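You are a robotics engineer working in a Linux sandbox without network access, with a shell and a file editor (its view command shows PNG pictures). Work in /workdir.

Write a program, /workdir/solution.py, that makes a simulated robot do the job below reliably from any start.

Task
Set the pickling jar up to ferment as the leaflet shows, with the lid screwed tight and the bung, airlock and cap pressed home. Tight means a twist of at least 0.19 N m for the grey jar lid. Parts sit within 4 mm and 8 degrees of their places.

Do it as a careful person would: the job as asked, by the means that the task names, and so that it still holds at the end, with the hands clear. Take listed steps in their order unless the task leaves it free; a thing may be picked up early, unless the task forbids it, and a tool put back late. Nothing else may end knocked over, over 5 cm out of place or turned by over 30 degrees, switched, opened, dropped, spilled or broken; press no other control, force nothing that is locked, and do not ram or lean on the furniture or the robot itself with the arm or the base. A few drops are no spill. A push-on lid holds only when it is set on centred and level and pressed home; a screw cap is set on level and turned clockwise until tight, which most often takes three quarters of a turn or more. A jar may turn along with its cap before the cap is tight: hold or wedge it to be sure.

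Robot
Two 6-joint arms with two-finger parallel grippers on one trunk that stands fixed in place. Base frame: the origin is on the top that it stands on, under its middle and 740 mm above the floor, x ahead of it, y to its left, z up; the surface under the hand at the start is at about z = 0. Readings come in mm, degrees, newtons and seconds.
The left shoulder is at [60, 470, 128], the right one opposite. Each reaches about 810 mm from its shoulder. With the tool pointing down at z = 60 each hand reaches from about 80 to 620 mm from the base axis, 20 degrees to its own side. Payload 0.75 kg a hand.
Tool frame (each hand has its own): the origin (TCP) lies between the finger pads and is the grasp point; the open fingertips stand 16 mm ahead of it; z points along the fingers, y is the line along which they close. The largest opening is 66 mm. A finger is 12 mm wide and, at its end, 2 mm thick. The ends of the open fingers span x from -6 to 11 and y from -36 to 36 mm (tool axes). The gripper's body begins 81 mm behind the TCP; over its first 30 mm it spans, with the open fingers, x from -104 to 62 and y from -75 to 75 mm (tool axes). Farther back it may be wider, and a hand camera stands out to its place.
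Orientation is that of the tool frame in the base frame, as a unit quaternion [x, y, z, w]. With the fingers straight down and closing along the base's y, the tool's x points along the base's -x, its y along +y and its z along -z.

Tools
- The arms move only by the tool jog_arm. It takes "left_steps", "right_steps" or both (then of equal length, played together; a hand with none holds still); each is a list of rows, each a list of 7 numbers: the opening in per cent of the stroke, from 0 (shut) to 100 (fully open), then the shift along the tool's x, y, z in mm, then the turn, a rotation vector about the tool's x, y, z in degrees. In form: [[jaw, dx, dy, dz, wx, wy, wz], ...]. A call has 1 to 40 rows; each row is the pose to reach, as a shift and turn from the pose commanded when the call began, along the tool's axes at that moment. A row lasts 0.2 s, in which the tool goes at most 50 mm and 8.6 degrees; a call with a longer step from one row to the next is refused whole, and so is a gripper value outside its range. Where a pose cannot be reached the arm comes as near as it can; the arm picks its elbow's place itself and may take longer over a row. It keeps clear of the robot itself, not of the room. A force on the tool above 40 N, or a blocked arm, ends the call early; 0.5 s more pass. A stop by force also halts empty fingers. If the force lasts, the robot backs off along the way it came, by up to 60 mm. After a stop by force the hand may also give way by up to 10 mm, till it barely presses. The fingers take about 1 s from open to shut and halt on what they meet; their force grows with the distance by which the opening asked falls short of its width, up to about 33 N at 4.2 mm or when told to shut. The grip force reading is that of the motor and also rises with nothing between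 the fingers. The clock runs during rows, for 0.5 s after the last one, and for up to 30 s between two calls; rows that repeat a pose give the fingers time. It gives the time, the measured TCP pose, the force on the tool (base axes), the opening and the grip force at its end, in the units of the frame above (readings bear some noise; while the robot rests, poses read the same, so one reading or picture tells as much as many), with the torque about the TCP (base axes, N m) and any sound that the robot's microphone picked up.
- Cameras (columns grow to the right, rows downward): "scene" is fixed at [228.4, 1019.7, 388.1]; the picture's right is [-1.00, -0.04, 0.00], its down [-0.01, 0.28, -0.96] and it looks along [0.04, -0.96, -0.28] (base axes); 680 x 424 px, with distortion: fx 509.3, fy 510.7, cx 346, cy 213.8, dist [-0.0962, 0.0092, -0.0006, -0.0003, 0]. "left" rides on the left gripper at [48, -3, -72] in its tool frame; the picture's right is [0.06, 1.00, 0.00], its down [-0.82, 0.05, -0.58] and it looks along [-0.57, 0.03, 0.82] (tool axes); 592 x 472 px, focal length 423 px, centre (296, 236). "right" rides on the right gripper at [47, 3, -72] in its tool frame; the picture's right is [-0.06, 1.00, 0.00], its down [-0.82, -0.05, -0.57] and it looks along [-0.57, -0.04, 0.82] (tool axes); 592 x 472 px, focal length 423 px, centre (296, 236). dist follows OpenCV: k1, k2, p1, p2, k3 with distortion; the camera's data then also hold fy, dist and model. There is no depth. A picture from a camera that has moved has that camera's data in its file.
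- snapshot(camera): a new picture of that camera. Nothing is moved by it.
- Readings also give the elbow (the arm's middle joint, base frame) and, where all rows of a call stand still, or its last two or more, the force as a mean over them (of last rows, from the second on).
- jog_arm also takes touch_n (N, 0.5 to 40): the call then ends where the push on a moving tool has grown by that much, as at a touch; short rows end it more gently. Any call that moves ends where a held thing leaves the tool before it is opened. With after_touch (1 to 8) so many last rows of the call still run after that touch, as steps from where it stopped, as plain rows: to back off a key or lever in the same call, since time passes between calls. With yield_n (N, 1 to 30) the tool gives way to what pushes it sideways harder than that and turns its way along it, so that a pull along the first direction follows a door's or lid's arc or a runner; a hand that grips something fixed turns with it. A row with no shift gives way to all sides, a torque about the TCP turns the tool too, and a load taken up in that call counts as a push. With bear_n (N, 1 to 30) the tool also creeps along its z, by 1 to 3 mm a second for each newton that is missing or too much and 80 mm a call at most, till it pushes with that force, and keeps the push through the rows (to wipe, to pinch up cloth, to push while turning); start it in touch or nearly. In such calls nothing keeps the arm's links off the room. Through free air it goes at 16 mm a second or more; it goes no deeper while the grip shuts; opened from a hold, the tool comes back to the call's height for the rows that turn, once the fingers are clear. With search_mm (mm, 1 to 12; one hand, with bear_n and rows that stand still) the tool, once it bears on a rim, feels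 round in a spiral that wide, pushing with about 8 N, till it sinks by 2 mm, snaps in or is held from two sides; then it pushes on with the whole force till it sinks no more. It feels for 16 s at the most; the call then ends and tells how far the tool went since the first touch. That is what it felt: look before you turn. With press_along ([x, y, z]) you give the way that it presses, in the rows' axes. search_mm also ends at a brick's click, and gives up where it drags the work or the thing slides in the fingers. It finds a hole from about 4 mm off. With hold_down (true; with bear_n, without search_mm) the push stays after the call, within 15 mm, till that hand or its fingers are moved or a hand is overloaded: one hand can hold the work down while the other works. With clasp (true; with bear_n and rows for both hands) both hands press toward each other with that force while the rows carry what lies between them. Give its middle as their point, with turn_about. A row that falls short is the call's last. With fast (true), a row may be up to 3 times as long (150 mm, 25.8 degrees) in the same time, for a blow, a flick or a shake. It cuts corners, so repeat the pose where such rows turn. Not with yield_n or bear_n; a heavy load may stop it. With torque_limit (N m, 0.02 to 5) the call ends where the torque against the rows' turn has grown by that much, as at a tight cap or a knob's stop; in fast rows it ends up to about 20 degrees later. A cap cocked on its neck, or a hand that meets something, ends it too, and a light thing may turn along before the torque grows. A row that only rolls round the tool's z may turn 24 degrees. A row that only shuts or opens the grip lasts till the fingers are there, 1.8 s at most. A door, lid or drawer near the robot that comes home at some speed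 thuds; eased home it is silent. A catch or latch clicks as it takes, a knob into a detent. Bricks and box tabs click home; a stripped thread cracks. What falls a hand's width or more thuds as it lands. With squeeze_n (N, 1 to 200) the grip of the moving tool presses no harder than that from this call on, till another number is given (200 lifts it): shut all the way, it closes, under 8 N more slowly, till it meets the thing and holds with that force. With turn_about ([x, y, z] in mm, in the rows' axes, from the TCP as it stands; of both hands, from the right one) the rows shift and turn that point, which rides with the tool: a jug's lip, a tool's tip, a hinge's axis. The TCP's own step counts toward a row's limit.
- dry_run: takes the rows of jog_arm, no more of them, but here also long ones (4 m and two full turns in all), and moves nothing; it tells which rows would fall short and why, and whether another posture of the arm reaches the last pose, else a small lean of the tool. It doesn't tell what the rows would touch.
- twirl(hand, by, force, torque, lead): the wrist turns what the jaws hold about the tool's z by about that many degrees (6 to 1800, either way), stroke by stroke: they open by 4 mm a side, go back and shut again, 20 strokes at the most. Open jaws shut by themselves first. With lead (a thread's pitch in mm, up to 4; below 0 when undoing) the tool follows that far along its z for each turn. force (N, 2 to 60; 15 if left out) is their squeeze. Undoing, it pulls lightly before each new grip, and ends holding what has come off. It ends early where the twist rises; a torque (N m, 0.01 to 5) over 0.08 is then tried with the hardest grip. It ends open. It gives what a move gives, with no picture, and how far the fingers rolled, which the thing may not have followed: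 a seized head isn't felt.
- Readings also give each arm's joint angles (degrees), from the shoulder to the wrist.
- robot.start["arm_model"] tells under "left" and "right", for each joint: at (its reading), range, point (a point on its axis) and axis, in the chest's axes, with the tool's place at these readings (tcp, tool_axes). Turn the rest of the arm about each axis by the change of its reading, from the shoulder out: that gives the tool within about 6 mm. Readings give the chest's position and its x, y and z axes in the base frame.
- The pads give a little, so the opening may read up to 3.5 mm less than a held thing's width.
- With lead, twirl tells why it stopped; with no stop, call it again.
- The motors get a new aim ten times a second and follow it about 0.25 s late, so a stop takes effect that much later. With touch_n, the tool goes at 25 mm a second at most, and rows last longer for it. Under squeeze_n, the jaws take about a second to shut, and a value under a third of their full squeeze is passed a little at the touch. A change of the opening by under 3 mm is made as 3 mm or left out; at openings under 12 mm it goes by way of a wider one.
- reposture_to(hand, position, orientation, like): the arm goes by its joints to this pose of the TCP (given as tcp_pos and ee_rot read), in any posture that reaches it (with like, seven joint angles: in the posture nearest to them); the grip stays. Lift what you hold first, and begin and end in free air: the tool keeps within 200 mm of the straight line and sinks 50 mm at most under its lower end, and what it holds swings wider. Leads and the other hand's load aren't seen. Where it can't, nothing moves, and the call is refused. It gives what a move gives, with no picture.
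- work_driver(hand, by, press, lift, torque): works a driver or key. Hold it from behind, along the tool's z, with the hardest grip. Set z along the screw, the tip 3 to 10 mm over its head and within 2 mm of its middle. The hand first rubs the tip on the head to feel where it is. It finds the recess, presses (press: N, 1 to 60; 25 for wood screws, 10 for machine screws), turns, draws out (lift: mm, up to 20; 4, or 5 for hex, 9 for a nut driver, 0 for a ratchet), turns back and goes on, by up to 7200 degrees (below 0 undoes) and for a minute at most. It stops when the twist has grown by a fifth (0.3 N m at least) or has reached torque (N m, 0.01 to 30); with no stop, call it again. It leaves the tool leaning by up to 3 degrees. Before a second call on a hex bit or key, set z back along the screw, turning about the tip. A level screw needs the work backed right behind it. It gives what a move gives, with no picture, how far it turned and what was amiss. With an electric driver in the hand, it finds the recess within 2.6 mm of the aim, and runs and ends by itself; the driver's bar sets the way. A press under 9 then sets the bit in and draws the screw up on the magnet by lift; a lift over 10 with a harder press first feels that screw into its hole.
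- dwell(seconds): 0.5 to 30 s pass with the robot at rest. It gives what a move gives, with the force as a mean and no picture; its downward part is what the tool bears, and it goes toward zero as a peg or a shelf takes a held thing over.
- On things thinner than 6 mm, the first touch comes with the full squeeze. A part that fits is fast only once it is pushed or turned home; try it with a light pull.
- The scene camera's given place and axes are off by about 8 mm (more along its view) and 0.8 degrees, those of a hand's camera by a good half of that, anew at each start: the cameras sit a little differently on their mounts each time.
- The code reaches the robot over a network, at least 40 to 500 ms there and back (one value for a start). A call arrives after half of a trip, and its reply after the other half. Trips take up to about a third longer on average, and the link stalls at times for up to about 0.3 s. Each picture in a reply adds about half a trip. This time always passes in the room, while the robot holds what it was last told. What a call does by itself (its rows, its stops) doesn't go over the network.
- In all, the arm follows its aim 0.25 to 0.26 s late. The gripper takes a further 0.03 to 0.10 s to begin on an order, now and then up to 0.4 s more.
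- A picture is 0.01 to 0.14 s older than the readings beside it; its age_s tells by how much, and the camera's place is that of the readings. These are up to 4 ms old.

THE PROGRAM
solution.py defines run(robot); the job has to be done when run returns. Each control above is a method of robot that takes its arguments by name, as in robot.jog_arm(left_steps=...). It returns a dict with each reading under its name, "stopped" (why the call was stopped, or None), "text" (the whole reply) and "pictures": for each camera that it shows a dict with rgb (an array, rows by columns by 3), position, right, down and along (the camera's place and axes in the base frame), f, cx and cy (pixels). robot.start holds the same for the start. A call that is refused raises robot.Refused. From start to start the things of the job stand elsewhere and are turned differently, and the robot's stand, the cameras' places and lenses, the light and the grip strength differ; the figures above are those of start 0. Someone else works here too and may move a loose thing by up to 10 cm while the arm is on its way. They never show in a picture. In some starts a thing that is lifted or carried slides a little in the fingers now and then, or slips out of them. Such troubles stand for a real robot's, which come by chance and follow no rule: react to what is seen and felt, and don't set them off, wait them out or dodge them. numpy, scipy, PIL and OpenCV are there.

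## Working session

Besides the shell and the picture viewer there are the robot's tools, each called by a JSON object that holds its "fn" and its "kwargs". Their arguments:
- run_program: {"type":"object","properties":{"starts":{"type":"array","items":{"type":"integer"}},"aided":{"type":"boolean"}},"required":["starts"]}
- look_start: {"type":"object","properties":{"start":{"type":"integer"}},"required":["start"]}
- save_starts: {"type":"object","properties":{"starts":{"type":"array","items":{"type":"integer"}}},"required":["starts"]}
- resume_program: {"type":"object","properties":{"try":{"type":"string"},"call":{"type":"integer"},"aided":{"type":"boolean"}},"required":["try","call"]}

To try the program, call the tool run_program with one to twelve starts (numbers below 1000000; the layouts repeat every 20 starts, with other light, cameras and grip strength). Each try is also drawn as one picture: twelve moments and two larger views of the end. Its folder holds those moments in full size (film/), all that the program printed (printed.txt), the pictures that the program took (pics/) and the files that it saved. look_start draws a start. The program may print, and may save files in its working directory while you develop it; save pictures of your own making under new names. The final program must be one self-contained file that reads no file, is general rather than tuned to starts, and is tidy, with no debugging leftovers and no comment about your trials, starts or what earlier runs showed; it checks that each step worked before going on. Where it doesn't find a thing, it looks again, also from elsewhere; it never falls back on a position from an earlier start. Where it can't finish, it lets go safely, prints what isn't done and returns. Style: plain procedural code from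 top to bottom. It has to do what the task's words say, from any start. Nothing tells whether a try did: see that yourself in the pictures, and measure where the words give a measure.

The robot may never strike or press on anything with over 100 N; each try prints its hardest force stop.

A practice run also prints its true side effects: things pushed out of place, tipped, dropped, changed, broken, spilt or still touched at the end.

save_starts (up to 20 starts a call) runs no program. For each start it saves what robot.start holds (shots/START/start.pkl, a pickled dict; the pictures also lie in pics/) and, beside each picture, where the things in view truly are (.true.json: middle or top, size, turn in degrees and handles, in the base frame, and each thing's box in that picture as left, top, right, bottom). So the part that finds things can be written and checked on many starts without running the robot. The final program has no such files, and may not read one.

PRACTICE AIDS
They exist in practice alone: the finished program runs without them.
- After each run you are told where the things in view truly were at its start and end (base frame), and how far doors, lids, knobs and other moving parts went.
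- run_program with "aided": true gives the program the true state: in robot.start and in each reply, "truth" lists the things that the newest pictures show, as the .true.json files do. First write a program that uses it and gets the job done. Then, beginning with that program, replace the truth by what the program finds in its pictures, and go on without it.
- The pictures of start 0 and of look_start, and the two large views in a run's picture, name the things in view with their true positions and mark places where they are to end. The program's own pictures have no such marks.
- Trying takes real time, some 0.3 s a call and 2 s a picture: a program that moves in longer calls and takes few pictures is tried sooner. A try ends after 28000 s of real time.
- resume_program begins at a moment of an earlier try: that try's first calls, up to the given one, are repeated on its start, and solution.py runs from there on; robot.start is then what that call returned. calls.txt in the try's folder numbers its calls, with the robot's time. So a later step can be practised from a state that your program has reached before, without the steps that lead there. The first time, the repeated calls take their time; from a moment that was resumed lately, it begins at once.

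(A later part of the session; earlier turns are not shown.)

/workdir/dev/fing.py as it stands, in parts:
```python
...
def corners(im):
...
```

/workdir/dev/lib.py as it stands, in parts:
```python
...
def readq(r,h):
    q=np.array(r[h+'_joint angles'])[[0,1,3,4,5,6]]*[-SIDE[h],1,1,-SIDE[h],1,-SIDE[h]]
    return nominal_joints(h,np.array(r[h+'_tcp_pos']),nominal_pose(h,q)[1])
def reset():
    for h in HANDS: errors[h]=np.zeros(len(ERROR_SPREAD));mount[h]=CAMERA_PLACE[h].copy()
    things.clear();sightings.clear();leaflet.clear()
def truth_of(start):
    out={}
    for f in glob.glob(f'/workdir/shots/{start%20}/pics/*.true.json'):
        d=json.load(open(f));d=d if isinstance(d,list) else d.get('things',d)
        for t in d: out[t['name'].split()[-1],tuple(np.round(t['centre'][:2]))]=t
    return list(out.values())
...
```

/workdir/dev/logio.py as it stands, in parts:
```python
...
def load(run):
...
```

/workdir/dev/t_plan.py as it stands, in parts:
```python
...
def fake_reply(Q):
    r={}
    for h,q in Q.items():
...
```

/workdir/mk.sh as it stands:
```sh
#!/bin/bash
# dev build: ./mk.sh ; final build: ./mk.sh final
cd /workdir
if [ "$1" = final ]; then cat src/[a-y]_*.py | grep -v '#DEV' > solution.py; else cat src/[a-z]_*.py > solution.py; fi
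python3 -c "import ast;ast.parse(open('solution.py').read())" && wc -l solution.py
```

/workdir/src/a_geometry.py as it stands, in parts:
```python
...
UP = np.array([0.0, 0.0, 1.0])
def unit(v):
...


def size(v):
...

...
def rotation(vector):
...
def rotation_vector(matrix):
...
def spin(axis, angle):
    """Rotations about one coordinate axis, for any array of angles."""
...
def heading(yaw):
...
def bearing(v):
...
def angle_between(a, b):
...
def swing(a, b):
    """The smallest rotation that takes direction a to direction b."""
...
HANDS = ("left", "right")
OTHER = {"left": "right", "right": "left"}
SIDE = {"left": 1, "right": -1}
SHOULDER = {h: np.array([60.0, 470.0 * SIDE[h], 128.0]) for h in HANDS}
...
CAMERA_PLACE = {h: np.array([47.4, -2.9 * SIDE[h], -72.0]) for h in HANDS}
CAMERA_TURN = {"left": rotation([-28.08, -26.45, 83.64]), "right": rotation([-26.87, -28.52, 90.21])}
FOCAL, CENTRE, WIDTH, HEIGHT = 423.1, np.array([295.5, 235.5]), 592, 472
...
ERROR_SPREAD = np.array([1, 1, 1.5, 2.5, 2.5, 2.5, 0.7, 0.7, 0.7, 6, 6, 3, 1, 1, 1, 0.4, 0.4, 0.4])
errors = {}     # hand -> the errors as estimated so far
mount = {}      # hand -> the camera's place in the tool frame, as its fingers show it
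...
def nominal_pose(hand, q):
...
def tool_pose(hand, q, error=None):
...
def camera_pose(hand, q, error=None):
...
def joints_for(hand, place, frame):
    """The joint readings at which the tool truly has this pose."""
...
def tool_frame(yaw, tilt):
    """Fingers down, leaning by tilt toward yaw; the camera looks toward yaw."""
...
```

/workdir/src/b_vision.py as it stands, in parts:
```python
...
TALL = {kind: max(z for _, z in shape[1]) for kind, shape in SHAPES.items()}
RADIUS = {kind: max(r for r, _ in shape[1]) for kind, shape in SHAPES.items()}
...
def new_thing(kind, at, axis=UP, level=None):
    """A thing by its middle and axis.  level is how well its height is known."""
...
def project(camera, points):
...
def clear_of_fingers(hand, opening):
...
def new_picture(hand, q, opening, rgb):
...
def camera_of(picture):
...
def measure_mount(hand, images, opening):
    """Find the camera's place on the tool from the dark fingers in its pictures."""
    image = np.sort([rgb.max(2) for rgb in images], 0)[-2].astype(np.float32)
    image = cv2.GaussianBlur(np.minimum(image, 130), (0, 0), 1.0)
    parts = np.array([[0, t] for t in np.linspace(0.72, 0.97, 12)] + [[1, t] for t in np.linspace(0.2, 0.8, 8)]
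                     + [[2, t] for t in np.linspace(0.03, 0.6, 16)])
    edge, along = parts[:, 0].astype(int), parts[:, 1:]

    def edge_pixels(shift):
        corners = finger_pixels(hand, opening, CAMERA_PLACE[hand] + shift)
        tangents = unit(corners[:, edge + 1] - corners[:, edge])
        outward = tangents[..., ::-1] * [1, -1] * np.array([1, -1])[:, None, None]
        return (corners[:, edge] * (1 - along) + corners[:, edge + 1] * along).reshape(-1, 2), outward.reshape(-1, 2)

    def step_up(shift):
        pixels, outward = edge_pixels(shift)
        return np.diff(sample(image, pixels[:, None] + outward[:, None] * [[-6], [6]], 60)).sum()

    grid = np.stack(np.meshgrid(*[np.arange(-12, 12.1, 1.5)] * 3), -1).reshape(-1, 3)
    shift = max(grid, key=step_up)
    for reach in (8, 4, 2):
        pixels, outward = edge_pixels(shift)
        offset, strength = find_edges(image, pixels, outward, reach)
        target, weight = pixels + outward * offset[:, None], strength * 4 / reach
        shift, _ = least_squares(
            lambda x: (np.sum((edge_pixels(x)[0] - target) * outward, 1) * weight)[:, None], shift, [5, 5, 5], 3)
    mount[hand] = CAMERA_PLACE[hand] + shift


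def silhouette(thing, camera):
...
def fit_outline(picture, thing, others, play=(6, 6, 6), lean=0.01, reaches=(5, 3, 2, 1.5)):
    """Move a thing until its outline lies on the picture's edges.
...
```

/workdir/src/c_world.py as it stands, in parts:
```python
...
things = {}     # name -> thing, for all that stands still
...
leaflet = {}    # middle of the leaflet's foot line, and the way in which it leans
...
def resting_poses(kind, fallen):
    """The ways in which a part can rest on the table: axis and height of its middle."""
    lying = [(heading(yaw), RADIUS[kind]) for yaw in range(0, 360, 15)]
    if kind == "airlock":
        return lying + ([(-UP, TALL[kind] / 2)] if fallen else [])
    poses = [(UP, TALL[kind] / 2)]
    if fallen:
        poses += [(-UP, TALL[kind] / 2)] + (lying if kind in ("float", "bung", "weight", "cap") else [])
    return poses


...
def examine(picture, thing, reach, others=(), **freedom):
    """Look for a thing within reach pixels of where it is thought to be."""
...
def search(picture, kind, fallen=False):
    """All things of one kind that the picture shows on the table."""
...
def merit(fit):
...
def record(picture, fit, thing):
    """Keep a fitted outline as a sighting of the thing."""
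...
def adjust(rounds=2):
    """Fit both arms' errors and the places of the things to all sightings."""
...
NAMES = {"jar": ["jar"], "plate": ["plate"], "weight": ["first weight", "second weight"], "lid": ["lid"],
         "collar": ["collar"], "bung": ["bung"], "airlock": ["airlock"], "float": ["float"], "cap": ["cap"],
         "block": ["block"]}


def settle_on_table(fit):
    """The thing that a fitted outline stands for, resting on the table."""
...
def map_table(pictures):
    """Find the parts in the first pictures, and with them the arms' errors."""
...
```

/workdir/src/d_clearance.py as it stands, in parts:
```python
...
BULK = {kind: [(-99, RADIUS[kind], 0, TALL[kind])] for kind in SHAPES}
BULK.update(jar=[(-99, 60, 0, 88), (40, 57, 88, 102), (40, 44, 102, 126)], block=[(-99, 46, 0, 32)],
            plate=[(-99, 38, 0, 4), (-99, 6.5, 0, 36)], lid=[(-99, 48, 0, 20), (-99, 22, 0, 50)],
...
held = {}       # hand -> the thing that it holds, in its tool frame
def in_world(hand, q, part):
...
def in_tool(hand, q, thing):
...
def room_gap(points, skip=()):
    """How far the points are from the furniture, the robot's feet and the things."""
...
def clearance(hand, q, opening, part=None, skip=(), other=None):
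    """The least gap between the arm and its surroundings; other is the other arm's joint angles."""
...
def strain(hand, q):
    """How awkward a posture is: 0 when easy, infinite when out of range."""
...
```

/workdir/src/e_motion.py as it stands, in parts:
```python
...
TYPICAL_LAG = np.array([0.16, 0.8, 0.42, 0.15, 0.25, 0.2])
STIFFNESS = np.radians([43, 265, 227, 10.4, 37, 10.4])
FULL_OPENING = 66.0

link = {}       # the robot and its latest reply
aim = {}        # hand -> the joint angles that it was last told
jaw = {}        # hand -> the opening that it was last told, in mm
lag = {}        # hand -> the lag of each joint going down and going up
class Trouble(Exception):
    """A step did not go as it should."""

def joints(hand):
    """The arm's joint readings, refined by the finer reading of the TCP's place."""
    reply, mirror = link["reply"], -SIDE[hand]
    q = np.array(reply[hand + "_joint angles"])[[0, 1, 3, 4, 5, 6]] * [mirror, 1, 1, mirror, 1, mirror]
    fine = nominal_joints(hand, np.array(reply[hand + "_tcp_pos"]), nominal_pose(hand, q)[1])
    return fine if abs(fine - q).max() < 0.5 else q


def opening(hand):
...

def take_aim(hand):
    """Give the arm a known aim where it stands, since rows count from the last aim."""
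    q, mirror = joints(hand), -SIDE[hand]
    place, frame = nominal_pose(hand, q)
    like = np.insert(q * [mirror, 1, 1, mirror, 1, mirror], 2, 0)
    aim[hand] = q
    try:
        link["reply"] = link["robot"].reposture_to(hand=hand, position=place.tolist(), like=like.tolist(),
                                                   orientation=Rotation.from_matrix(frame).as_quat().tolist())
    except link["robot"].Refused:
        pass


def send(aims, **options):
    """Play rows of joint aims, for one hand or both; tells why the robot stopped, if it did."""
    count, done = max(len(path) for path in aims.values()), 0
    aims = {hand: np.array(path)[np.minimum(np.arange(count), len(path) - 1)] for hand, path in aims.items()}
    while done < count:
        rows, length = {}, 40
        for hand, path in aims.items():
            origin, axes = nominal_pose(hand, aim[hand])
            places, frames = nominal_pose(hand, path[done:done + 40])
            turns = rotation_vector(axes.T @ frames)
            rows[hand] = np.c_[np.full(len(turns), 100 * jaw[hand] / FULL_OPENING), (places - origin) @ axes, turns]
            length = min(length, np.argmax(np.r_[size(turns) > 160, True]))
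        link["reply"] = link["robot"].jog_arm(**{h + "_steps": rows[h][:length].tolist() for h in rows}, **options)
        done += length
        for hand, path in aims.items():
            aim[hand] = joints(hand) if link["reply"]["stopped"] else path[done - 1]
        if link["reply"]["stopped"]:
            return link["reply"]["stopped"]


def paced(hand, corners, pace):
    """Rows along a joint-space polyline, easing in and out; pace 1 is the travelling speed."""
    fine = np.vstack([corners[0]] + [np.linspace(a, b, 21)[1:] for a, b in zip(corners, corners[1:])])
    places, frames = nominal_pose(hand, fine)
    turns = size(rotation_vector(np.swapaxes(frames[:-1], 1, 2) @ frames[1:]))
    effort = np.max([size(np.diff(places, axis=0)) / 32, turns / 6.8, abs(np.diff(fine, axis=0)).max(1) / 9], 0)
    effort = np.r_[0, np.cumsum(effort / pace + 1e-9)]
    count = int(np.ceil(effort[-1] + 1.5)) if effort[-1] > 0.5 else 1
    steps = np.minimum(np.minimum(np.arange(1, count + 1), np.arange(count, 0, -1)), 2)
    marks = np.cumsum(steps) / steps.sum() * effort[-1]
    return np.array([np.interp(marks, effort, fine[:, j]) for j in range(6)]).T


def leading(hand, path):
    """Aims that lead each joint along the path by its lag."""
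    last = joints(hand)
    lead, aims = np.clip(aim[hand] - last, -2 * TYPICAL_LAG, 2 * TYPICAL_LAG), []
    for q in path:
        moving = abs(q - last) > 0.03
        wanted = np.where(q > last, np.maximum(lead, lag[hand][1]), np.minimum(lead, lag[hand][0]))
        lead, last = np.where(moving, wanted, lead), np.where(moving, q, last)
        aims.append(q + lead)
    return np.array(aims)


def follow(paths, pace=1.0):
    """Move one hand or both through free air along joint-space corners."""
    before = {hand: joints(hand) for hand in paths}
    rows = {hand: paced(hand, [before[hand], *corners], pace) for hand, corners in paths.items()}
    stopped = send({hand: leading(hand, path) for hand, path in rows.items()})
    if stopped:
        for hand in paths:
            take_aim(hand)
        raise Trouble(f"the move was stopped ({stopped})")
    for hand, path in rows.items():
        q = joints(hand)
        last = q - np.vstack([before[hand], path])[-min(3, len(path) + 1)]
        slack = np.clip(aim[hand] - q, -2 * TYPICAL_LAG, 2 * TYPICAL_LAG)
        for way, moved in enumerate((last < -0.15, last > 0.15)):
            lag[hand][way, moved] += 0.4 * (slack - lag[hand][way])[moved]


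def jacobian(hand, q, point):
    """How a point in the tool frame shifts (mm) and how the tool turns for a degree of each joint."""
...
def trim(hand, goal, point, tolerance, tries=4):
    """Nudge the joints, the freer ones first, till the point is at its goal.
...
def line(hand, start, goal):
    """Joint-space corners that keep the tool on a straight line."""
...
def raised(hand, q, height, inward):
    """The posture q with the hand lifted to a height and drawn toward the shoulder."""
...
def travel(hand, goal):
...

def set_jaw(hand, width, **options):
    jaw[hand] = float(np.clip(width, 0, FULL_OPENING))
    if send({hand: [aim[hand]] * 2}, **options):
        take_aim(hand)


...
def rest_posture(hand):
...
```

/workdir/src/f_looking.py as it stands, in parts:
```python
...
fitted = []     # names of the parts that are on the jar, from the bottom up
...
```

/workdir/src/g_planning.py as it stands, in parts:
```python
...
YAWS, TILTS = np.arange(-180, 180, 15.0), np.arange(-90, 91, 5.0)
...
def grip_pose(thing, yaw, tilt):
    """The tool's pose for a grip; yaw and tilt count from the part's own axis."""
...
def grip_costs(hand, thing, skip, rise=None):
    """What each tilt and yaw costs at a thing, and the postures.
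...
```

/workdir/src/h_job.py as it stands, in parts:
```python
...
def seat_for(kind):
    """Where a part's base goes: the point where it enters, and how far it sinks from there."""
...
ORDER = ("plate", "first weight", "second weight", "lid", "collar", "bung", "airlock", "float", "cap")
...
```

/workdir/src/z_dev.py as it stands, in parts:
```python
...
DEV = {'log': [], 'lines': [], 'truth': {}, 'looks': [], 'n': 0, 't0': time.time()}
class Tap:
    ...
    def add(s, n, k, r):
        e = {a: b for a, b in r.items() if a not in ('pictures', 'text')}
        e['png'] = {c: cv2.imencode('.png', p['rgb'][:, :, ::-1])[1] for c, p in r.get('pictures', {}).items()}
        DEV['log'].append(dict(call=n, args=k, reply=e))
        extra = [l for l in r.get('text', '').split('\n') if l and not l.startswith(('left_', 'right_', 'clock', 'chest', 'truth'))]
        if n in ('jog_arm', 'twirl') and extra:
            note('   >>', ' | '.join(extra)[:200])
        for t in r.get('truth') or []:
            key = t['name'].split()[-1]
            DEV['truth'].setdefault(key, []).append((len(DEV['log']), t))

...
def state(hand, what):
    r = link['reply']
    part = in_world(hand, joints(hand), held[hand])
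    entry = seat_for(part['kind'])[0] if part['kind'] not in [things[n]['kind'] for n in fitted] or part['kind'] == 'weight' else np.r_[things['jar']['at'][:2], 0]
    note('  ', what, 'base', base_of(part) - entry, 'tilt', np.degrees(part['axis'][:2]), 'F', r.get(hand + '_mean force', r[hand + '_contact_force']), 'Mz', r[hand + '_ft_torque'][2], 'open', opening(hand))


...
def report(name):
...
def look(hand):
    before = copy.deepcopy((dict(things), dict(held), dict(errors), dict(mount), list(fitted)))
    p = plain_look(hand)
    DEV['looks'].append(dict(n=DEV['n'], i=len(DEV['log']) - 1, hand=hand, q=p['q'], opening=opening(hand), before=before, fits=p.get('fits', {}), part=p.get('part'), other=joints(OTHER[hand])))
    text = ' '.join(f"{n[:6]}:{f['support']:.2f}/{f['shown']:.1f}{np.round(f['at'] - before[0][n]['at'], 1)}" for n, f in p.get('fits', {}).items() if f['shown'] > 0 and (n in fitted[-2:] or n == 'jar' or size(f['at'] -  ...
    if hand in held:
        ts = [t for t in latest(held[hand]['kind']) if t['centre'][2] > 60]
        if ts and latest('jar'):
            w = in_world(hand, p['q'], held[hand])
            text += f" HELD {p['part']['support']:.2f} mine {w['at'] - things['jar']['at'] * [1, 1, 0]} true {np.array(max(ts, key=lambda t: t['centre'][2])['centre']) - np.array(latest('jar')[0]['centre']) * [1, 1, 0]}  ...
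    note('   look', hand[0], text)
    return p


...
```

{"fn": "save_starts", "kwargs": {"starts": [1000,1001,1002,1003,1004,1005,1006,1007,1008,1009,1010,1011,1012,1013,1014,1015,1016,1017,1018,1019]}}

```text
shots/1000: start.pkl, pics/000_scene.true.json, pics/000_right.true.json, pics/000_left.true.json
shots/1001: start.pkl, pics/000_scene.true.json, pics/000_right.true.json, pics/000_left.true.json
shots/1002: start.pkl, pics/000_scene.true.json, pics/000_right.true.json, pics/000_left.true.json
shots/1003: start.pkl, pics/000_scene.true.json, pics/000_right.true.json, pics/000_left.true.json
shots/1004: start.pkl, pics/000_scene.true.json, pics/000_right.true.json, pics/000_left.true.json
shots/1005: start.pkl, pics/000_scene.true.json, pics/000_right.true.json, pics/000_left.true.json
shots/1006: start.pkl, pics/000_scene.true.json, pics/000_right.true.json, pics/000_left.true.json
shots/1007: start.pkl, pics/000_scene.true.json, pics/000_right.true.json, pics/000_left.true.json
shots/1008: start.pkl, pics/000_scene.true.json, pics/000_right.true.json, pics/000_left.true.json
shots/1009: start.pkl, pics/000_scene.true.json, pics/000_right.true.json, pics/000_left.true.json
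shots/1010: start.pkl, pics/000_scene.true.json, pics/000_right.true.json, pics/000_left.true.json
shots/1011: start.pkl, pics/000_scene.true.json, pics/000_right.true.json, pics/000_left.true.json
shots/1012: start.pkl, pics/000_scene.true.json, pics/000_right.true.json, pics/000_left.true.json
shots/1013: start.pkl, pics/000_scene.true.json, pics/000_right.true.json, pics/000_left.true.json
shots/1014: start.pkl, pics/000_scene.true.json, pics/000_right.true.json, pics/000_left.true.json
shots/1015: start.pkl, pics/000_scene.true.json, pics/000_right.true.json, pics/000_left.true.json
shots/1016: start.pkl, pics/000_scene.true.json, pics/000_right.true.json, pics/000_left.true.json
shots/1017: start.pkl, pics/000_scene.true.json, pics/000_right.true.json, pics/000_left.true.json
shots/1018: start.pkl, pics/000_scene.true.json, pics/000_right.true.json, pics/000_left.true.json
shots/1019: start.pkl, pics/000_scene.true.json, pics/000_right.true.json, pics/000_left.true.json
```

{"fn": "save_starts", "kwargs": {"starts": [1020,1021,1022,1023,1024,1025,1026,1027,1028,1029,1030,1031,1032,1033,1034,1035,1036,1037,1038,1039]}}

```text
shots/1020: start.pkl, pics/000_scene.true.json, pics/000_right.true.json, pics/000_left.true.json
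shots/1021: start.pkl, pics/000_scene.true.json, pics/000_right.true.json, pics/000_left.true.json
shots/1022: start.pkl, pics/000_scene.true.json, pics/000_right.true.json, pics/000_left.true.json
shots/1023: start.pkl, pics/000_scene.true.json, pics/000_right.true.json, pics/000_left.true.json
shots/1024: start.pkl, pics/000_scene.true.json, pics/000_right.true.json, pics/000_left.true.json
shots/1025: start.pkl, pics/000_scene.true.json, pics/000_right.true.json, pics/000_left.true.json
shots/1026: start.pkl, pics/000_scene.true.json, pics/000_right.true.json, pics/000_left.true.json
shots/1027: start.pkl, pics/000_scene.true.json, pics/000_right.true.json, pics/000_left.true.json
shots/1028: start.pkl, pics/000_scene.true.json, pics/000_right.true.json, pics/000_left.true.json
shots/1029: start.pkl, pics/000_scene.true.json, pics/000_right.true.json, pics/000_left.true.json
shots/1030: start.pkl, pics/000_scene.true.json, pics/000_right.true.json, pics/000_left.true.json
shots/1031: start.pkl, pics/000_scene.true.json, pics/000_right.true.json, pics/000_left.true.json
shots/1032: start.pkl, pics/000_scene.true.json, pics/000_right.true.json, pics/000_left.true.json
shots/1033: start.pkl, pics/000_scene.true.json, pics/000_right.true.json, pics/000_left.true.json
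shots/1034: start.pkl, pics/000_scene.true.json, pics/000_right.true.json, pics/000_left.true.json
shots/1035: start.pkl, pics/000_scene.true.json, pics/000_right.true.json, pics/000_left.true.json
shots/1036: start.pkl, pics/000_scene.true.json, pics/000_right.true.json, pics/000_left.true.json
shots/1037: start.pkl, pics/000_scene.true.json, pics/000_right.true.json, pics/000_left.true.json
shots/1038: start.pkl, pics/000_scene.true.json, pics/000_right.true.json, pics/000_left.true.json
shots/1039: start.pkl, pics/000_scene.true.json, pics/000_right.true.json, pics/000_left.true.json
```

{"fn": "save_starts", "kwargs": {"starts": [1040,1041,1042,1043,1044,1045,1046,1047,1048,1049,1050,1051,1052,1053,1054,1055,1056,1057,1058,1059]}}

```text
shots/1040: start.pkl, pics/000_scene.true.json, pics/000_right.true.json, pics/000_left.true.json
shots/1041: start.pkl, pics/000_scene.true.json, pics/000_right.true.json, pics/000_left.true.json
shots/1042: start.pkl, pics/000_scene.true.json, pics/000_right.true.json, pics/000_left.true.json
shots/1043: start.pkl, pics/000_scene.true.json, pics/000_right.true.json, pics/000_left.true.json
shots/1044: start.pkl, pics/000_scene.true.json, pics/000_right.true.json, pics/000_left.true.json
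shots/1045: start.pkl, pics/000_scene.true.json, pics/000_right.true.json, pics/000_left.true.json
shots/1046: start.pkl, pics/000_scene.true.json, pics/000_right.true.json, pics/000_left.true.json
shots/1047: start.pkl, pics/000_scene.true.json, pics/000_right.true.json, pics/000_left.true.json
shots/1048: start.pkl, pics/000_scene.true.json, pics/000_right.true.json, pics/000_left.true.json
shots/1049: start.pkl, pics/000_scene.true.json, pics/000_right.true.json, pics/000_left.true.json
shots/1050: start.pkl, pics/000_scene.true.json, pics/000_right.true.json, pics/000_left.true.json
shots/1051: start.pkl, pics/000_scene.true.json, pics/000_right.true.json, pics/000_left.true.json
shots/1052: start.pkl, pics/000_scene.true.json, pics/000_right.true.json, pics/000_left.true.json
shots/1053: start.pkl, pics/000_scene.true.json, pics/000_right.true.json, pics/000_left.true.json
shots/1054: start.pkl, pics/000_scene.true.json, pics/000_right.true.json, pics/000_left.true.json
shots/1055: start.pkl, pics/000_scene.true.json, pics/000_right.true.json, pics/000_left.true.json
shots/1056: start.pkl, pics/000_scene.true.json, pics/000_right.true.json, pics/000_left.true.json
shots/1057: start.pkl, pics/000_scene.true.json, pics/000_right.true.json, pics/000_left.true.json
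shots/1058: start.pkl, pics/000_scene.true.json, pics/000_right.true.json, pics/000_left.true.json
shots/1059: start.pkl, pics/000_scene.true.json, pics/000_right.true.json, pics/000_left.true.json
```

```bash
cd /workdir; python3 - <<'E'
import glob,cv2,numpy as np
R=[]
for s in range(1000,1060):
    for c in ('left','right'):
        im=cv2.imread(sorted(glob.glob(f'shots/{s}/pics/*{c}.png'))[0]);R.append((int(np.median(im[:120,:,1])),round((im.max(2)>=250).mean(),2),s,c[0]))
R.sort();print(R[:5]);print(R[-12:])
E
```

```text
[(52, np.float64(0.0), 1027, 'l'), (60, np.float64(0.0), 1027, 'r'), (60, np.float64(0.0), 1039, 'l'), (60, np.float64(0.0), 1051, 'r'), (64, np.float64(0.0), 1001, 'r')]
[(108, np.float64(0.0), 1002, 'l'), (108, np.float64(0.0), 1002, 'r'), (108, np.float64(0.0), 1012, 'r'), (108, np.float64(0.0), 1038, 'r'), (109, np.float64(0.0), 1024, 'r'), (110, np.float64(0.0), 1034, 'r'), (110, np.float64(0.0), 1044, 'r'), (111, np.float64(0.0), 1017, 'l'), (113, np.float64(0.0), 1024, 'l'), (113, np.float64(0.0), 1029, 'r'), (113, np.float64(0.0), 1038, 'l'), (122, np.float64(0.03), 1054, 'l')]
```

```bash
cd /workdir; cat > tmp/dbg.py <<'E'
exec(open('/workdir/dev/t_plan.py').read().split('for st in')[0])
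for st in (20,22,27,34):
    reset();fitted.clear()
    for a,b in zip((things,leaflet,errors,mount),pickle.load(open(f'/workdir/tmp/world{st}.pkl','rb'))): a.update(b)
    link['reply']=fake_reply({h:rest_posture(h) for h in HANDS})
    for n in ORDER[:6]:
        kind=things[n]['kind'];entry,full=seat_for(kind);things[n]=new_thing(kind,entry+(TALL[kind]/2-full)*UP);fitted.append(n)
    a=things['airlock'];print(st,a['at'],bearing(a['axis']),{n:things[n]['at'][:2].round() for n in ('jar','block','cap','float') if n in things},leaflet)
    tilt, yaw = np.meshgrid(TILTS, YAWS, indexing="ij")
    place,frame=grip_pose(a,yaw,tilt)
    ok=(abs(frame[...,2,1])<.01)&(frame[...,2,2]<-.7)
    for h in HANDS:
        near=joints_for(h,place,frame);far=joints_for(h,place-65*frame[...,2],frame)
        print('  ',h,[(int(t),int(y),round(float(s),1),round(float(s2),1),int(c)) for t,y,s,s2,c in zip(tilt[ok],yaw[ok],strain(h,near[ok]),strain(h,far[ok]),clearance(h,near[ok],66,skip=['airlock'])) if abs(t)%15==0])
    entry,d=seat_for('airlock');g=new_thing('airlock',entry+(37-d)*UP)
    for h in HANDS: print('  end',h,{int(t):round(float(c),1) for t,c in zip(TILTS,grip_costs(h,g,['airlock','bung'],43)[0].min(1)) if abs(t)>=45 and t%15==0})
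E
python3 tmp/dbg.py
```

```text
20 [309.8   17.64  17.91] -136.83666769792558 {'jar': array([194., -58.]), 'block': array([419., -89.]), 'cap': array([ 262., -247.]), 'float': array([363.,  79.])} {'foot': array([541., 331.,   0.]), 'yaw': np.float64(-6.0)}
   left [(-90, -180, 0.0, 0.0, -1), (-75, -180, 0.0, 0.1, -22), (-60, -180, 0.2, 1.1, -35), (-45, -180, 0.9, inf, -44), (45, 0, 0.9, inf, -69), (60, 0, 0.2, 1.1, -45), (75, 0, 0.0, 0.1, -52), (90, 0, 0.0, 0.0, -30)]
   right [(-90, -180, 0.0, 0.0, -1), (-75, -180, 0.0, 0.0, -22), (-60, -180, 0.9, 0.5, -35), (-45, -180, 3.2, 2.5, -44), (45, 0, 3.2, 2.5, -69), (60, 0, 0.9, 0.5, -45), (75, 0, 0.5, 0.5, -52), (90, 0, 0.7, 0.7, -30)]
  end left {-90: 3.3, -75: 2.4, -60: 1.5, -45: 0.5, 45: 0.2, 60: 1.5, 75: 2.2, 90: 3.3}
  end right {-90: 2.9, -75: 1.9, -60: 1.3, -45: 0.6, 45: 0.6, 60: 1.3, 75: 1.9, 90: 2.9}
22 [497.36 194.74  17.98] 161.39963002551607 {'jar': array([307.,  -0.]), 'block': array([420., -85.]), 'cap': array([363., 135.]), 'float': array([193., -44.])} {'foot': array([425., 506.,   0.]), 'yaw': np.float64(-10.5)}
   left [(-90, -180, 0.0, 0.0, -6), (-75, -180, 0.0, 0.0, -10), (-60, -180, 1.5, 0.9, -13), (-45, -180, inf, 3.6, -16), (45, 0, inf, 3.6, -16), (60, 0, 1.5, 1.1, -13), (75, 0, 0.6, 0.6, -10), (90, 0, 0.8, 0.8, -6)]
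   right [(-90, -180, inf, inf, -29), (-75, -180, inf, inf, -29), (-60, -180, inf, inf, -27), (-45, -180, inf, inf, -34), (45, 0, inf, inf, -34), (60, 0, inf, inf, -27), (75, 0, inf, inf, -29), (90, 0, inf, inf, -29)]
  end left {-90: 3.2, -75: 2.3, -60: 1.5, -45: 0.5, 45: 0.5, 60: 1.5, 75: 2.3, 90: 3.2}
  end right {-90: 3.1, -75: 2.3, -60: 1.5, -45: 0.4, 45: 0.3, 60: 1.5, 75: 2.3, 90: 3.1}
27 [504.44  51.17  18.05] -53.27805693734456 {'jar': array([259., -42.]), 'cap': array([447., -39.]), 'float': array([ 180., -320.])} {'foot': array([436., 331.,   0.]), 'yaw': np.float64(7.5)}
   left [(-90, -180, inf, inf, 7), (-75, -180, inf, inf, -7), (-60, -180, inf, inf, -16), (-45, -180, inf, inf, -10), (45, 0, inf, inf, -10), (60, 0, inf, inf, -16), (75, 0, inf, inf, -7), (90, 0, inf, inf, 7)]
   right [(-90, -180, inf, inf, -6), (-75, -180, inf, inf, -9), (-60, -180, inf, inf, -10), (-45, -180, inf, inf, -5), (45, 0, inf, inf, -5), (60, 0, inf, inf, -10), (75, 0, inf, inf, -9), (90, 0, inf, inf, -6)]
  end left {-90: 3.2, -75: 2.3, -60: 1.4, -45: 0.3, 45: 0.3, 60: 1.4, 75: 2.3, 90: 3.2}
  end right {-90: 2.8, -75: 2.1, -60: 1.4, -45: 0.5, 45: 0.5, 60: 1.4, 75: 2.1, 90: 2.8}
34 [350.31 -34.86  18.02] -22.88318125093209 {'jar': array([298.,  99.]), 'block': array([369., -93.]), 'cap': array([260., -77.]), 'float': array([ 184., -303.])} {'foot': array([500., 339.,   0.]), 'yaw': np.float64(3.0)}
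   left [(-90, -180, inf, inf, -16), (-75, -180, inf, inf, -21), (-60, -180, inf, inf, -27), (-45, -180, inf, inf, -36), (45, 0, inf, inf, -36), (60, 0, inf, inf, -27), (75, 0, inf, inf, -21), (90, 0, inf, inf, -16)]
   right [(-90, -180, 0.0, 0.0, -16), (-75, -180, 0.1, 0.1, -18), (-60, -180, 0.3, 1.1, -18), (-45, -180, 0.9, inf, -16), (45, 0, 0.9, inf, -16), (60, 0, 0.3, 1.1, -18), (75, 0, 0.1, 0.1, -18), (90, 0, 0.0, 0.0, -16)]
  end left {-90: 2.7, -75: 2.0, -60: 1.2, -45: 0.5, 45: 0.4, 60: 1.2, 75: 2.0, 90: 2.7}
  end right {-90: 3.7, -75: 2.4, -60: 1.3, -45: 0.3, 45: 0.1, 60: 1.3, 75: 2.4, 90: 3.7}
```

```bash
cd /workdir; cat > tmp/dbg2.py <<'E'
exec(open('/workdir/dev/t_plan.py').read().split('for st in')[0])
ims=[]
for st in (20,22,27,34):
    reset()
    for a,b in zip((things,leaflet,errors,mount),pickle.load(open(f'/workdir/tmp/world{st}.pkl','rb'))): a.update(b)
    L,P=load(f'00{7 if st<30 and st!=28 else 8}_start{st}');P=P[3:15]
    a=things['airlock'];c=[]
    for p in P:
        cam=camera_pose(p['cam'],readq(p['reading'],p['cam']));u=project(cam,a['at'])
        if 60<u[0]<530 and 30<u[1]<440 and clear_of_fingers(p['cam'],66)[int(u[1]),int(u[0])]>0: c.append((size(a['at']-cam[0])+abs(u[0]-296)/3,p,cam))
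    _,p,cam=min(c,key=lambda x:x[0]);im=p['rgb'].copy()
    F=spin(2,leaflet['yaw']);cs=leaflet['foot']+np.array([[0,-210,0],[0,210,0],[151,210,265],[151,-210,265]])@F.T
    cv2.polylines(im,[project(cam,cs).astype(np.int32)],True,(255,0,255));ims.append(im)
    print(st,[ (t['name'],t['centre'],t['size'],t['yaw']) for t in truth_of(st) if t['name'] in('leaflet','clear airlock') or 'block' in t['name']])
cv2.imwrite('/workdir/tmp/show.png',np.vstack([np.hstack(ims[:2]),np.hstack(ims[2:])])[:,:,::-1])
E
python3 tmp/dbg2.py
```

```text
20 [('clear airlock', [307.0, 20.0, 18.0], [36.0, 36.0, 74.0], -46.0), ('leaflet', [630.0, 323.0, 133.0], [420.0, 193.0, 265.0], -94.0)]
22 [('clear airlock', [506.0, 191.0, 18.0], [36.0, 36.0, 74.0], 160.0), ('leaflet', [539.0, 473.0, 133.0], [420.0, 193.0, 265.0], -103.0)]
27 [('clear airlock', [512.0, 52.0, 18.0], [36.0, 36.0, 74.0], -56.0), ('leaflet', [547.0, 343.0, 133.0], [420.0, 193.0, 265.0], -84.0)]
34 [('clear airlock', [350.0, -29.0, 18.0], [36.0, 36.0, 74.0], -22.0), ('leaflet', [596.0, 350.0, 133.0], [420.0, 193.0, 265.0], -88.0)]
```

View /workdir/tmp/show.png

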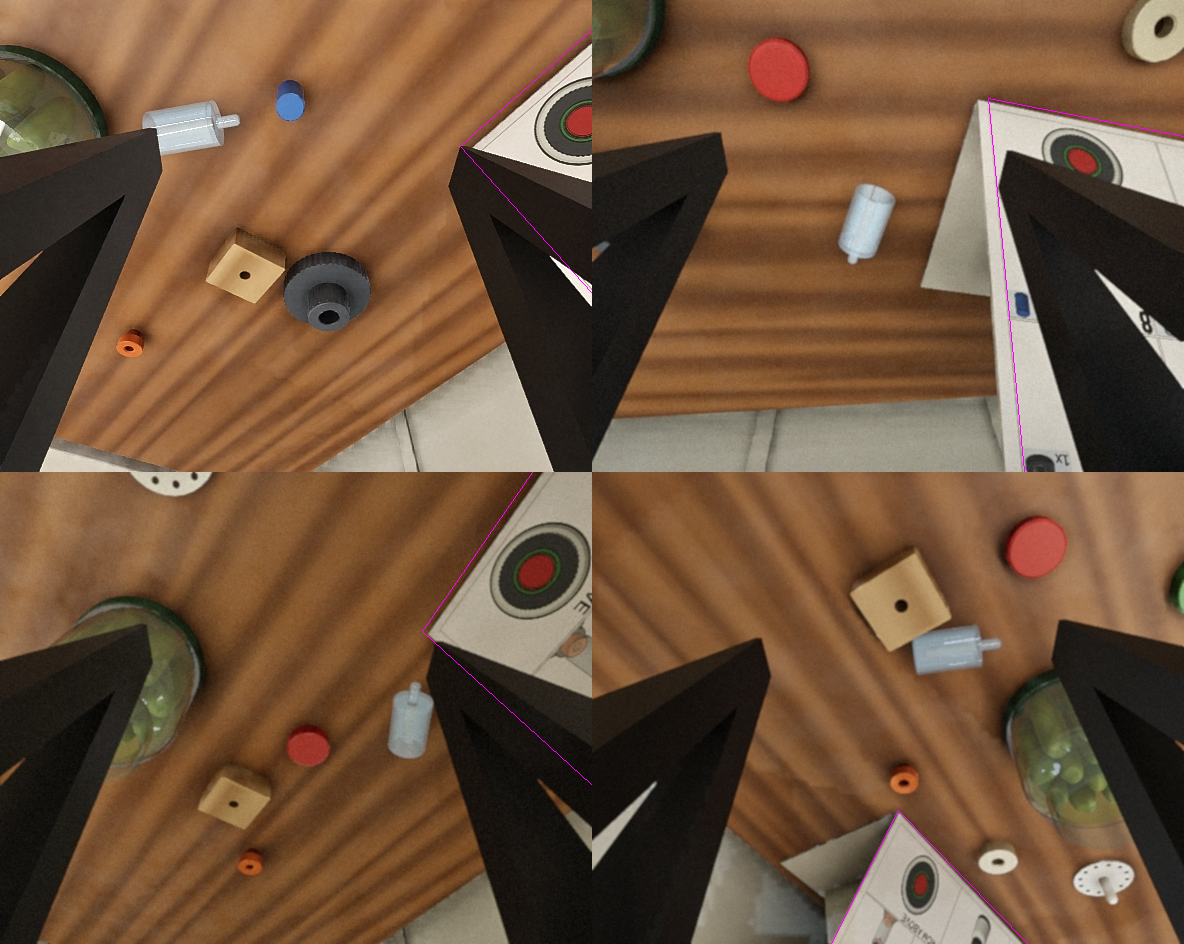

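```bash
cd /workdir; cp -r src tmp/src_v1; python3 - <<'E'
import re
def sub(f,a,b):
    s=open(f).read();assert s.count(a)==1,(f,a,s.count(a));open(f,'w').write(s.replace(a,b))
f='src/e_motion.py'
sub(f,'''link = {}       # the robot and its latest reply
''','''link = {}       # the robot and its latest reply
sounds = []     # what the microphone has picked up
''')
sub(f,'''def joints(hand):''','''def call(control, **arguments):
    try:
        reply = getattr(link["robot"], control)(**arguments)
    except link["robot"].Refused as refusal:
        raise Trouble(f"the robot refused ({refusal})") from None
    sounds.append(str(reply.get("heard", "")))
    return reply


def heard(sound):
    return any(sound in noise for noise in sounds)


def joints(hand):''')
sub(f,'''def take_aim(hand):''','''def load(hand):
    """How hard the hand pushes down; friction alone makes up to about 4 N of it."""
    return link["reply"][hand + "_contact_force"][2]


def take_aim(hand):''')
sub(f,'''        link["reply"] = link["robot"].reposture_to(hand=hand, position=place.tolist(), like=like.tolist(),
                                                   orientation=Rotation.from_matrix(frame).as_quat().tolist())
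    except link["robot"].Refused:
        pass
''','''        link["reply"] = call("reposture_to", hand=hand, position=place.tolist(), like=like.tolist(),
                             orientation=Rotation.from_matrix(frame).as_quat().tolist())
    except Trouble:
        pass


def strides(hand, path):
    """How far the tool shifts and turns from each posture of a path to the next."""
    places, frames = nominal_pose(hand, path)
    return size(np.diff(places, axis=0)), size(rotation_vector(np.swapaxes(frames[:-1], 1, 2) @ frames[1:]))


def resample(path, marks, places):
    return np.array([np.interp(marks, places, column) for column in np.transpose(path)]).T
''')
s=open(f).read()
a=s.index('def send(');b=s.index('def leading(')
s=s[:a]+'''def send(aims, **options):
    """Play rows of joint aims, for one hand or both; tells why the robot stopped, if it did."""
    count, done = max(len(path) for path in aims.values()), 0
    aims = {hand: np.vstack([aim[hand], *path, *[path[-1]] * (count - len(path))]) for hand, path in aims.items()}
    pieces = np.max([np.divide(strides(hand, path), [[45], [8]]) for hand, path in aims.items()], (0, 1)) // 1 + 1
    marks = np.cumsum(np.repeat(1 / pieces, pieces.astype(int)))
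    aims = {hand: resample(path, marks, np.arange(count + 1)) for hand, path in aims.items()}
    while done < len(marks):
        rows, length = {}, 40
        for hand, path in aims.items():
            origin, axes = nominal_pose(hand, aim[hand])
            places, frames = nominal_pose(hand, path[done:done + 40])
            turns = rotation_vector(axes.T @ frames)
            rows[hand] = np.c_[np.full(len(turns), 100 * jaw[hand] / FULL_OPENING), (places - origin) @ axes, turns]
            length = min(length, np.argmax(np.r_[size(turns) > 160, True]))
        link["reply"] = call("jog_arm", **{hand + "_steps": rows[hand][:length].tolist() for hand in rows}, **options)
        stopped, done = link["reply"]["stopped"], done + length
        for hand, path in aims.items():
            aim[hand] = path[done - 1]
            if stopped:
                take_aim(hand)
        if stopped:
            return stopped


def paced(hand, corners, pace):
    """Rows along a joint-space polyline, easing in and out; pace 1 is the travelling speed."""
    fine = np.vstack([corners[0]] + [np.linspace(a, b, 21)[1:] for a, b in zip(corners, corners[1:])])
    shifts, turns = strides(hand, fine)
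    effort = np.max([shifts / 32, turns / 6.8, abs(np.diff(fine, axis=0)).max(1) / 9], 0)
    effort = np.r_[0, np.cumsum(effort / pace + 1e-9)]
    count = int(np.ceil(effort[-1] + 1.5)) if effort[-1] > 0.5 else 1
    steps = np.minimum(np.minimum(np.arange(1, count + 1), np.arange(count, 0, -1)), 2)
    return resample(fine, np.cumsum(steps) / steps.sum() * effort[-1], effort)


'''+s[b:]
s=s.replace('''    if stopped:
        for hand in paths:
            take_aim(hand)
        raise Trouble''','''    if stopped:
        raise Trouble''')
a=s.index('def set_jaw(')
s=s[:a]+'''def slide(hand, goal, pace=0.5):
    follow({hand: line(hand, joints(hand), goal)}, pace)


def lift(hand, rise):
    q = joints(hand)
    slide(hand, raised(hand, q, nominal_pose(hand, q)[0][2] + rise, 0))


def set_jaw(hand, width, **options):
    jaw[hand] = float(np.clip(width, 0, FULL_OPENING))
    send({hand: [aim[hand]] * 2}, **options)


def relax(hand):
    """Take all strain out of the arm."""
    send({hand: [(aim[hand] + joints(hand)) / 2, joints(hand)]})


def lower(hand, posture, heights):
    """Go down through the heights until the hand bears on something; tells whether it does.

    posture gives the joint angles for a height.
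    """
    for height in heights:
        path = paced(hand, [joints(hand), *line(hand, joints(hand), posture(height))], 0.13)
        stopped = send({hand: leading(hand, path)}, touch_n=16)
        note('    lower', height, 'miss', tool_pose(hand, joints(hand))[0] - tool_pose(hand, posture(height))[0], 'F', load(hand), stopped)  #DEV
        if stopped or load(hand) > 7:
            return True
    return False


def bear(hand, path, point, force):
    """Follow a path of postures while a point of the tool pushes down with this force."""
    motion = path[-1] - path[0]
    lead = np.where(motion > 0.15, lag[hand][1], np.where(motion < -0.15, lag[hand][0], 0))
    torques = [jacobian(hand, q, point)[:3].T @ (-force * UP) for q in path[1:]]
    return send({hand: path[1:] + lead + np.degrees(torques) / 1000 / STIFFNESS})


'''
open(f,'w').write(s)

f='src/d_clearance.py'
sub(f,'block=[(-99, 46, 0, 32)]','block=[(-99, 39, 0, 32)]')

f='src/b_vision.py'
sub(f,'''    image = cv2.GaussianBlur(np.minimum(image, 130), (0, 0), 1.0)
''','''    image = cv2.GaussianBlur(np.minimum(130 * image / np.median(image[:100]), 130), (0, 0), 1.0)
''')
E
cat > src/f_looking.py <<'E'
# ------------------------------------------------------------------- looking

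# Views that cover the table, for the left hand: x, y, yaw, tilt.  The right hand mirrors them.
SURVEY = [(320, 200, -175, -15), (265, 185, -110, 0), (365, 175, -65, 5), (235, 335, -5, -10), (200, 270, 20, -5),
          (305, 170, 110, -15)]
SECOND_SURVEY = [(250, 330, 150, -10), (340, 330, -20, -15), (330, 160, -10, 12), (340, 150, -120, 5),
                 (190, 190, -60, -12), (230, 170, -150, -15)]
YAWS = np.arange(-180, 180, 15.0)

fitted = []     # names of the parts that are on the jar, from the bottom up


def survey_posture(hand, view):
    x, y, yaw, tilt = view
    return joints_for(hand, np.array([x, y * SIDE[hand], 290.0]), tool_frame(yaw * SIDE[hand], tilt))


def rest_posture(hand):
    """Out of the other arm's way, with the jar in view."""
    place = np.array([290.0, 430.0 * SIDE[hand], 300.0])
    way = (things["jar"]["at"] if "jar" in things else np.array([300.0, 0.0, 0.0])) - place
    tilt = np.clip(angle_between(way - 130 * UP, -UP) - 28, 0, 25)
    return joints_for(hand, place, tool_frame(bearing(way), tilt))


def make_room(hand):
    """Take the other arm out of this one's way."""
    travel(OTHER[hand], rest_posture(OTHER[hand]))


def best_view(hands, point, distance, yaw, tilt=0):
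    """The hand and the posture that show a point, as nearly from this yaw and tilt as is easy."""
    tilts, yaws = np.meshgrid(np.arange(-20, 61, 10.0), YAWS)
    frames, views = tool_frame(yaws.ravel(), tilts.ravel()), []
    for hand in hands:
        eye = mount[hand] + distance * CAMERA_TURN[hand] @ unit(np.array([0, -0.15, 1]))
        q = joints_for(hand, point - frames @ eye, frames)
        cost = strain(hand, q) + (angle_between(heading(yaws), heading(yaw)) / 40).ravel() ** 2
        cost += ((tilts.ravel() - tilt) / 30) ** 2 + np.where(clearance(hand, q, FULL_OPENING) > 18, 0, np.inf)
        views.append((cost.min(), hand, q[cost.argmin()]))
    cost, hand, q = min(views, key=lambda view: view[0])
    if not np.isfinite(cost):
        raise Trouble("no hand can look there")
    return hand, q


def snapshot(hand):
    return call("snapshot", camera=hand)["pictures"][hand]["rgb"]


def in_view(picture, thing):
    camera = camera_of(picture)
    depth = ((thing["at"] - camera[0]) @ camera[1])[2]
    reach = FOCAL * RADIUS[thing["kind"]] / max(depth, 1)
    return 40 < depth < 900 and np.all(abs(project(camera, thing["at"]) - CENTRE) < CENTRE + 0.5 * reach)


def unobstructed(picture, thing, others):
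    """The picture with everything masked that stands in front of the thing."""
    camera, clear = camera_of(picture), picture["clear"].copy()
    way = thing["at"] - camera[0]
    for other in others:
        offset = other["at"] - camera[0]
        if 0 < offset @ unit(way) < size(way) and size(np.cross(offset, unit(way))) < 130:
            clear *= 1 - cv2.dilate(silhouette(other, camera), np.ones((5, 5), np.uint8))
    return clear


def measure_grip(picture):
    """Measure how the held part lies in the hand, where it may have slid."""
    hand, q = picture["hand"], picture["q"]
    part = in_world(hand, q, held[hand])
    frame = tool_pose(hand, q)[1]
    fit = fit_outline(picture, part, (), play=(1.5, 1.5, 1), lean=2)
    for sink, lean in ((0, 0), (4, 0), (8, 0), (-4, 0), (0, 10), (0, -10), (4, 20), (4, -20)):
        if fit["support"] < 0.7:
            guess = dict(part, at=part["at"] - sink * UP, axis=rotation(lean * frame[:, 1]) @ part["axis"])
            tried = fit_outline(picture, guess, (), play=(3, 3, 3), lean=4, reaches=(12, 8, 5, 3, 2, 1.5))
            fit = tried if tried["support"] > fit["support"] + 0.05 else fit
    if fit["support"] > 0.45:
        held[hand] = in_tool(hand, q, fit)
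    return fit


def look(hand):
    """Take a picture and bring all that it shows up to date; it lists the things that were seen."""
    picture = new_picture(hand, joints(hand), opening(hand), snapshot(hand))
    picture["seen"] = {}
    if hand in held:
        picture["part"] = measure_grip(picture)
    carried = [in_world(h, joints(h), part) for h, part in held.items()]
    for name, thing in things.items():
        if name == "block" or not in_view(picture, thing):
            continue
        see_through = ("block", "airlock") if name == "float" else ("block",)
        others = [other for other in things.values() if other is not thing and other["kind"] not in see_through]
        if name not in fitted:
            fit = examine(picture, thing, 12, others + carried)
        elif size(thing["at"] - camera_of(picture)[0]) < 330:
            fit = dict(fit_outline(picture, thing, others + carried, play=(2, 2, 4)), score=0.6)
        else:
            continue
        picture.setdefault("fits", {})[name] = fit  #DEV
        if fit["shown"] > 0.25 and fit["support"] > 0.55 and fit["score"] + fit["support"] > 1.1:
            picture["seen"][name] = fit
            record(picture, fit, thing)
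    adjust()
    return picture


def look_from(hand, q):
    make_room(hand)
    jaw[hand] = FULL_OPENING
    travel(hand, q)
    return look(hand)


def survey():
    """Look over the table with both hands, and find the parts."""
    shots = [(hand, joints(hand), link["reply"]["pictures"][hand]["rgb"]) for hand in HANDS]
    for hand in HANDS:
        take_aim(hand)
    for views in (SURVEY, SECOND_SURVEY):
        for view in views:
            follow({hand: [survey_posture(hand, view)] for hand in HANDS})
            shots += [(hand, joints(hand), snapshot(hand)) for hand in HANDS]
        for hand in HANDS:
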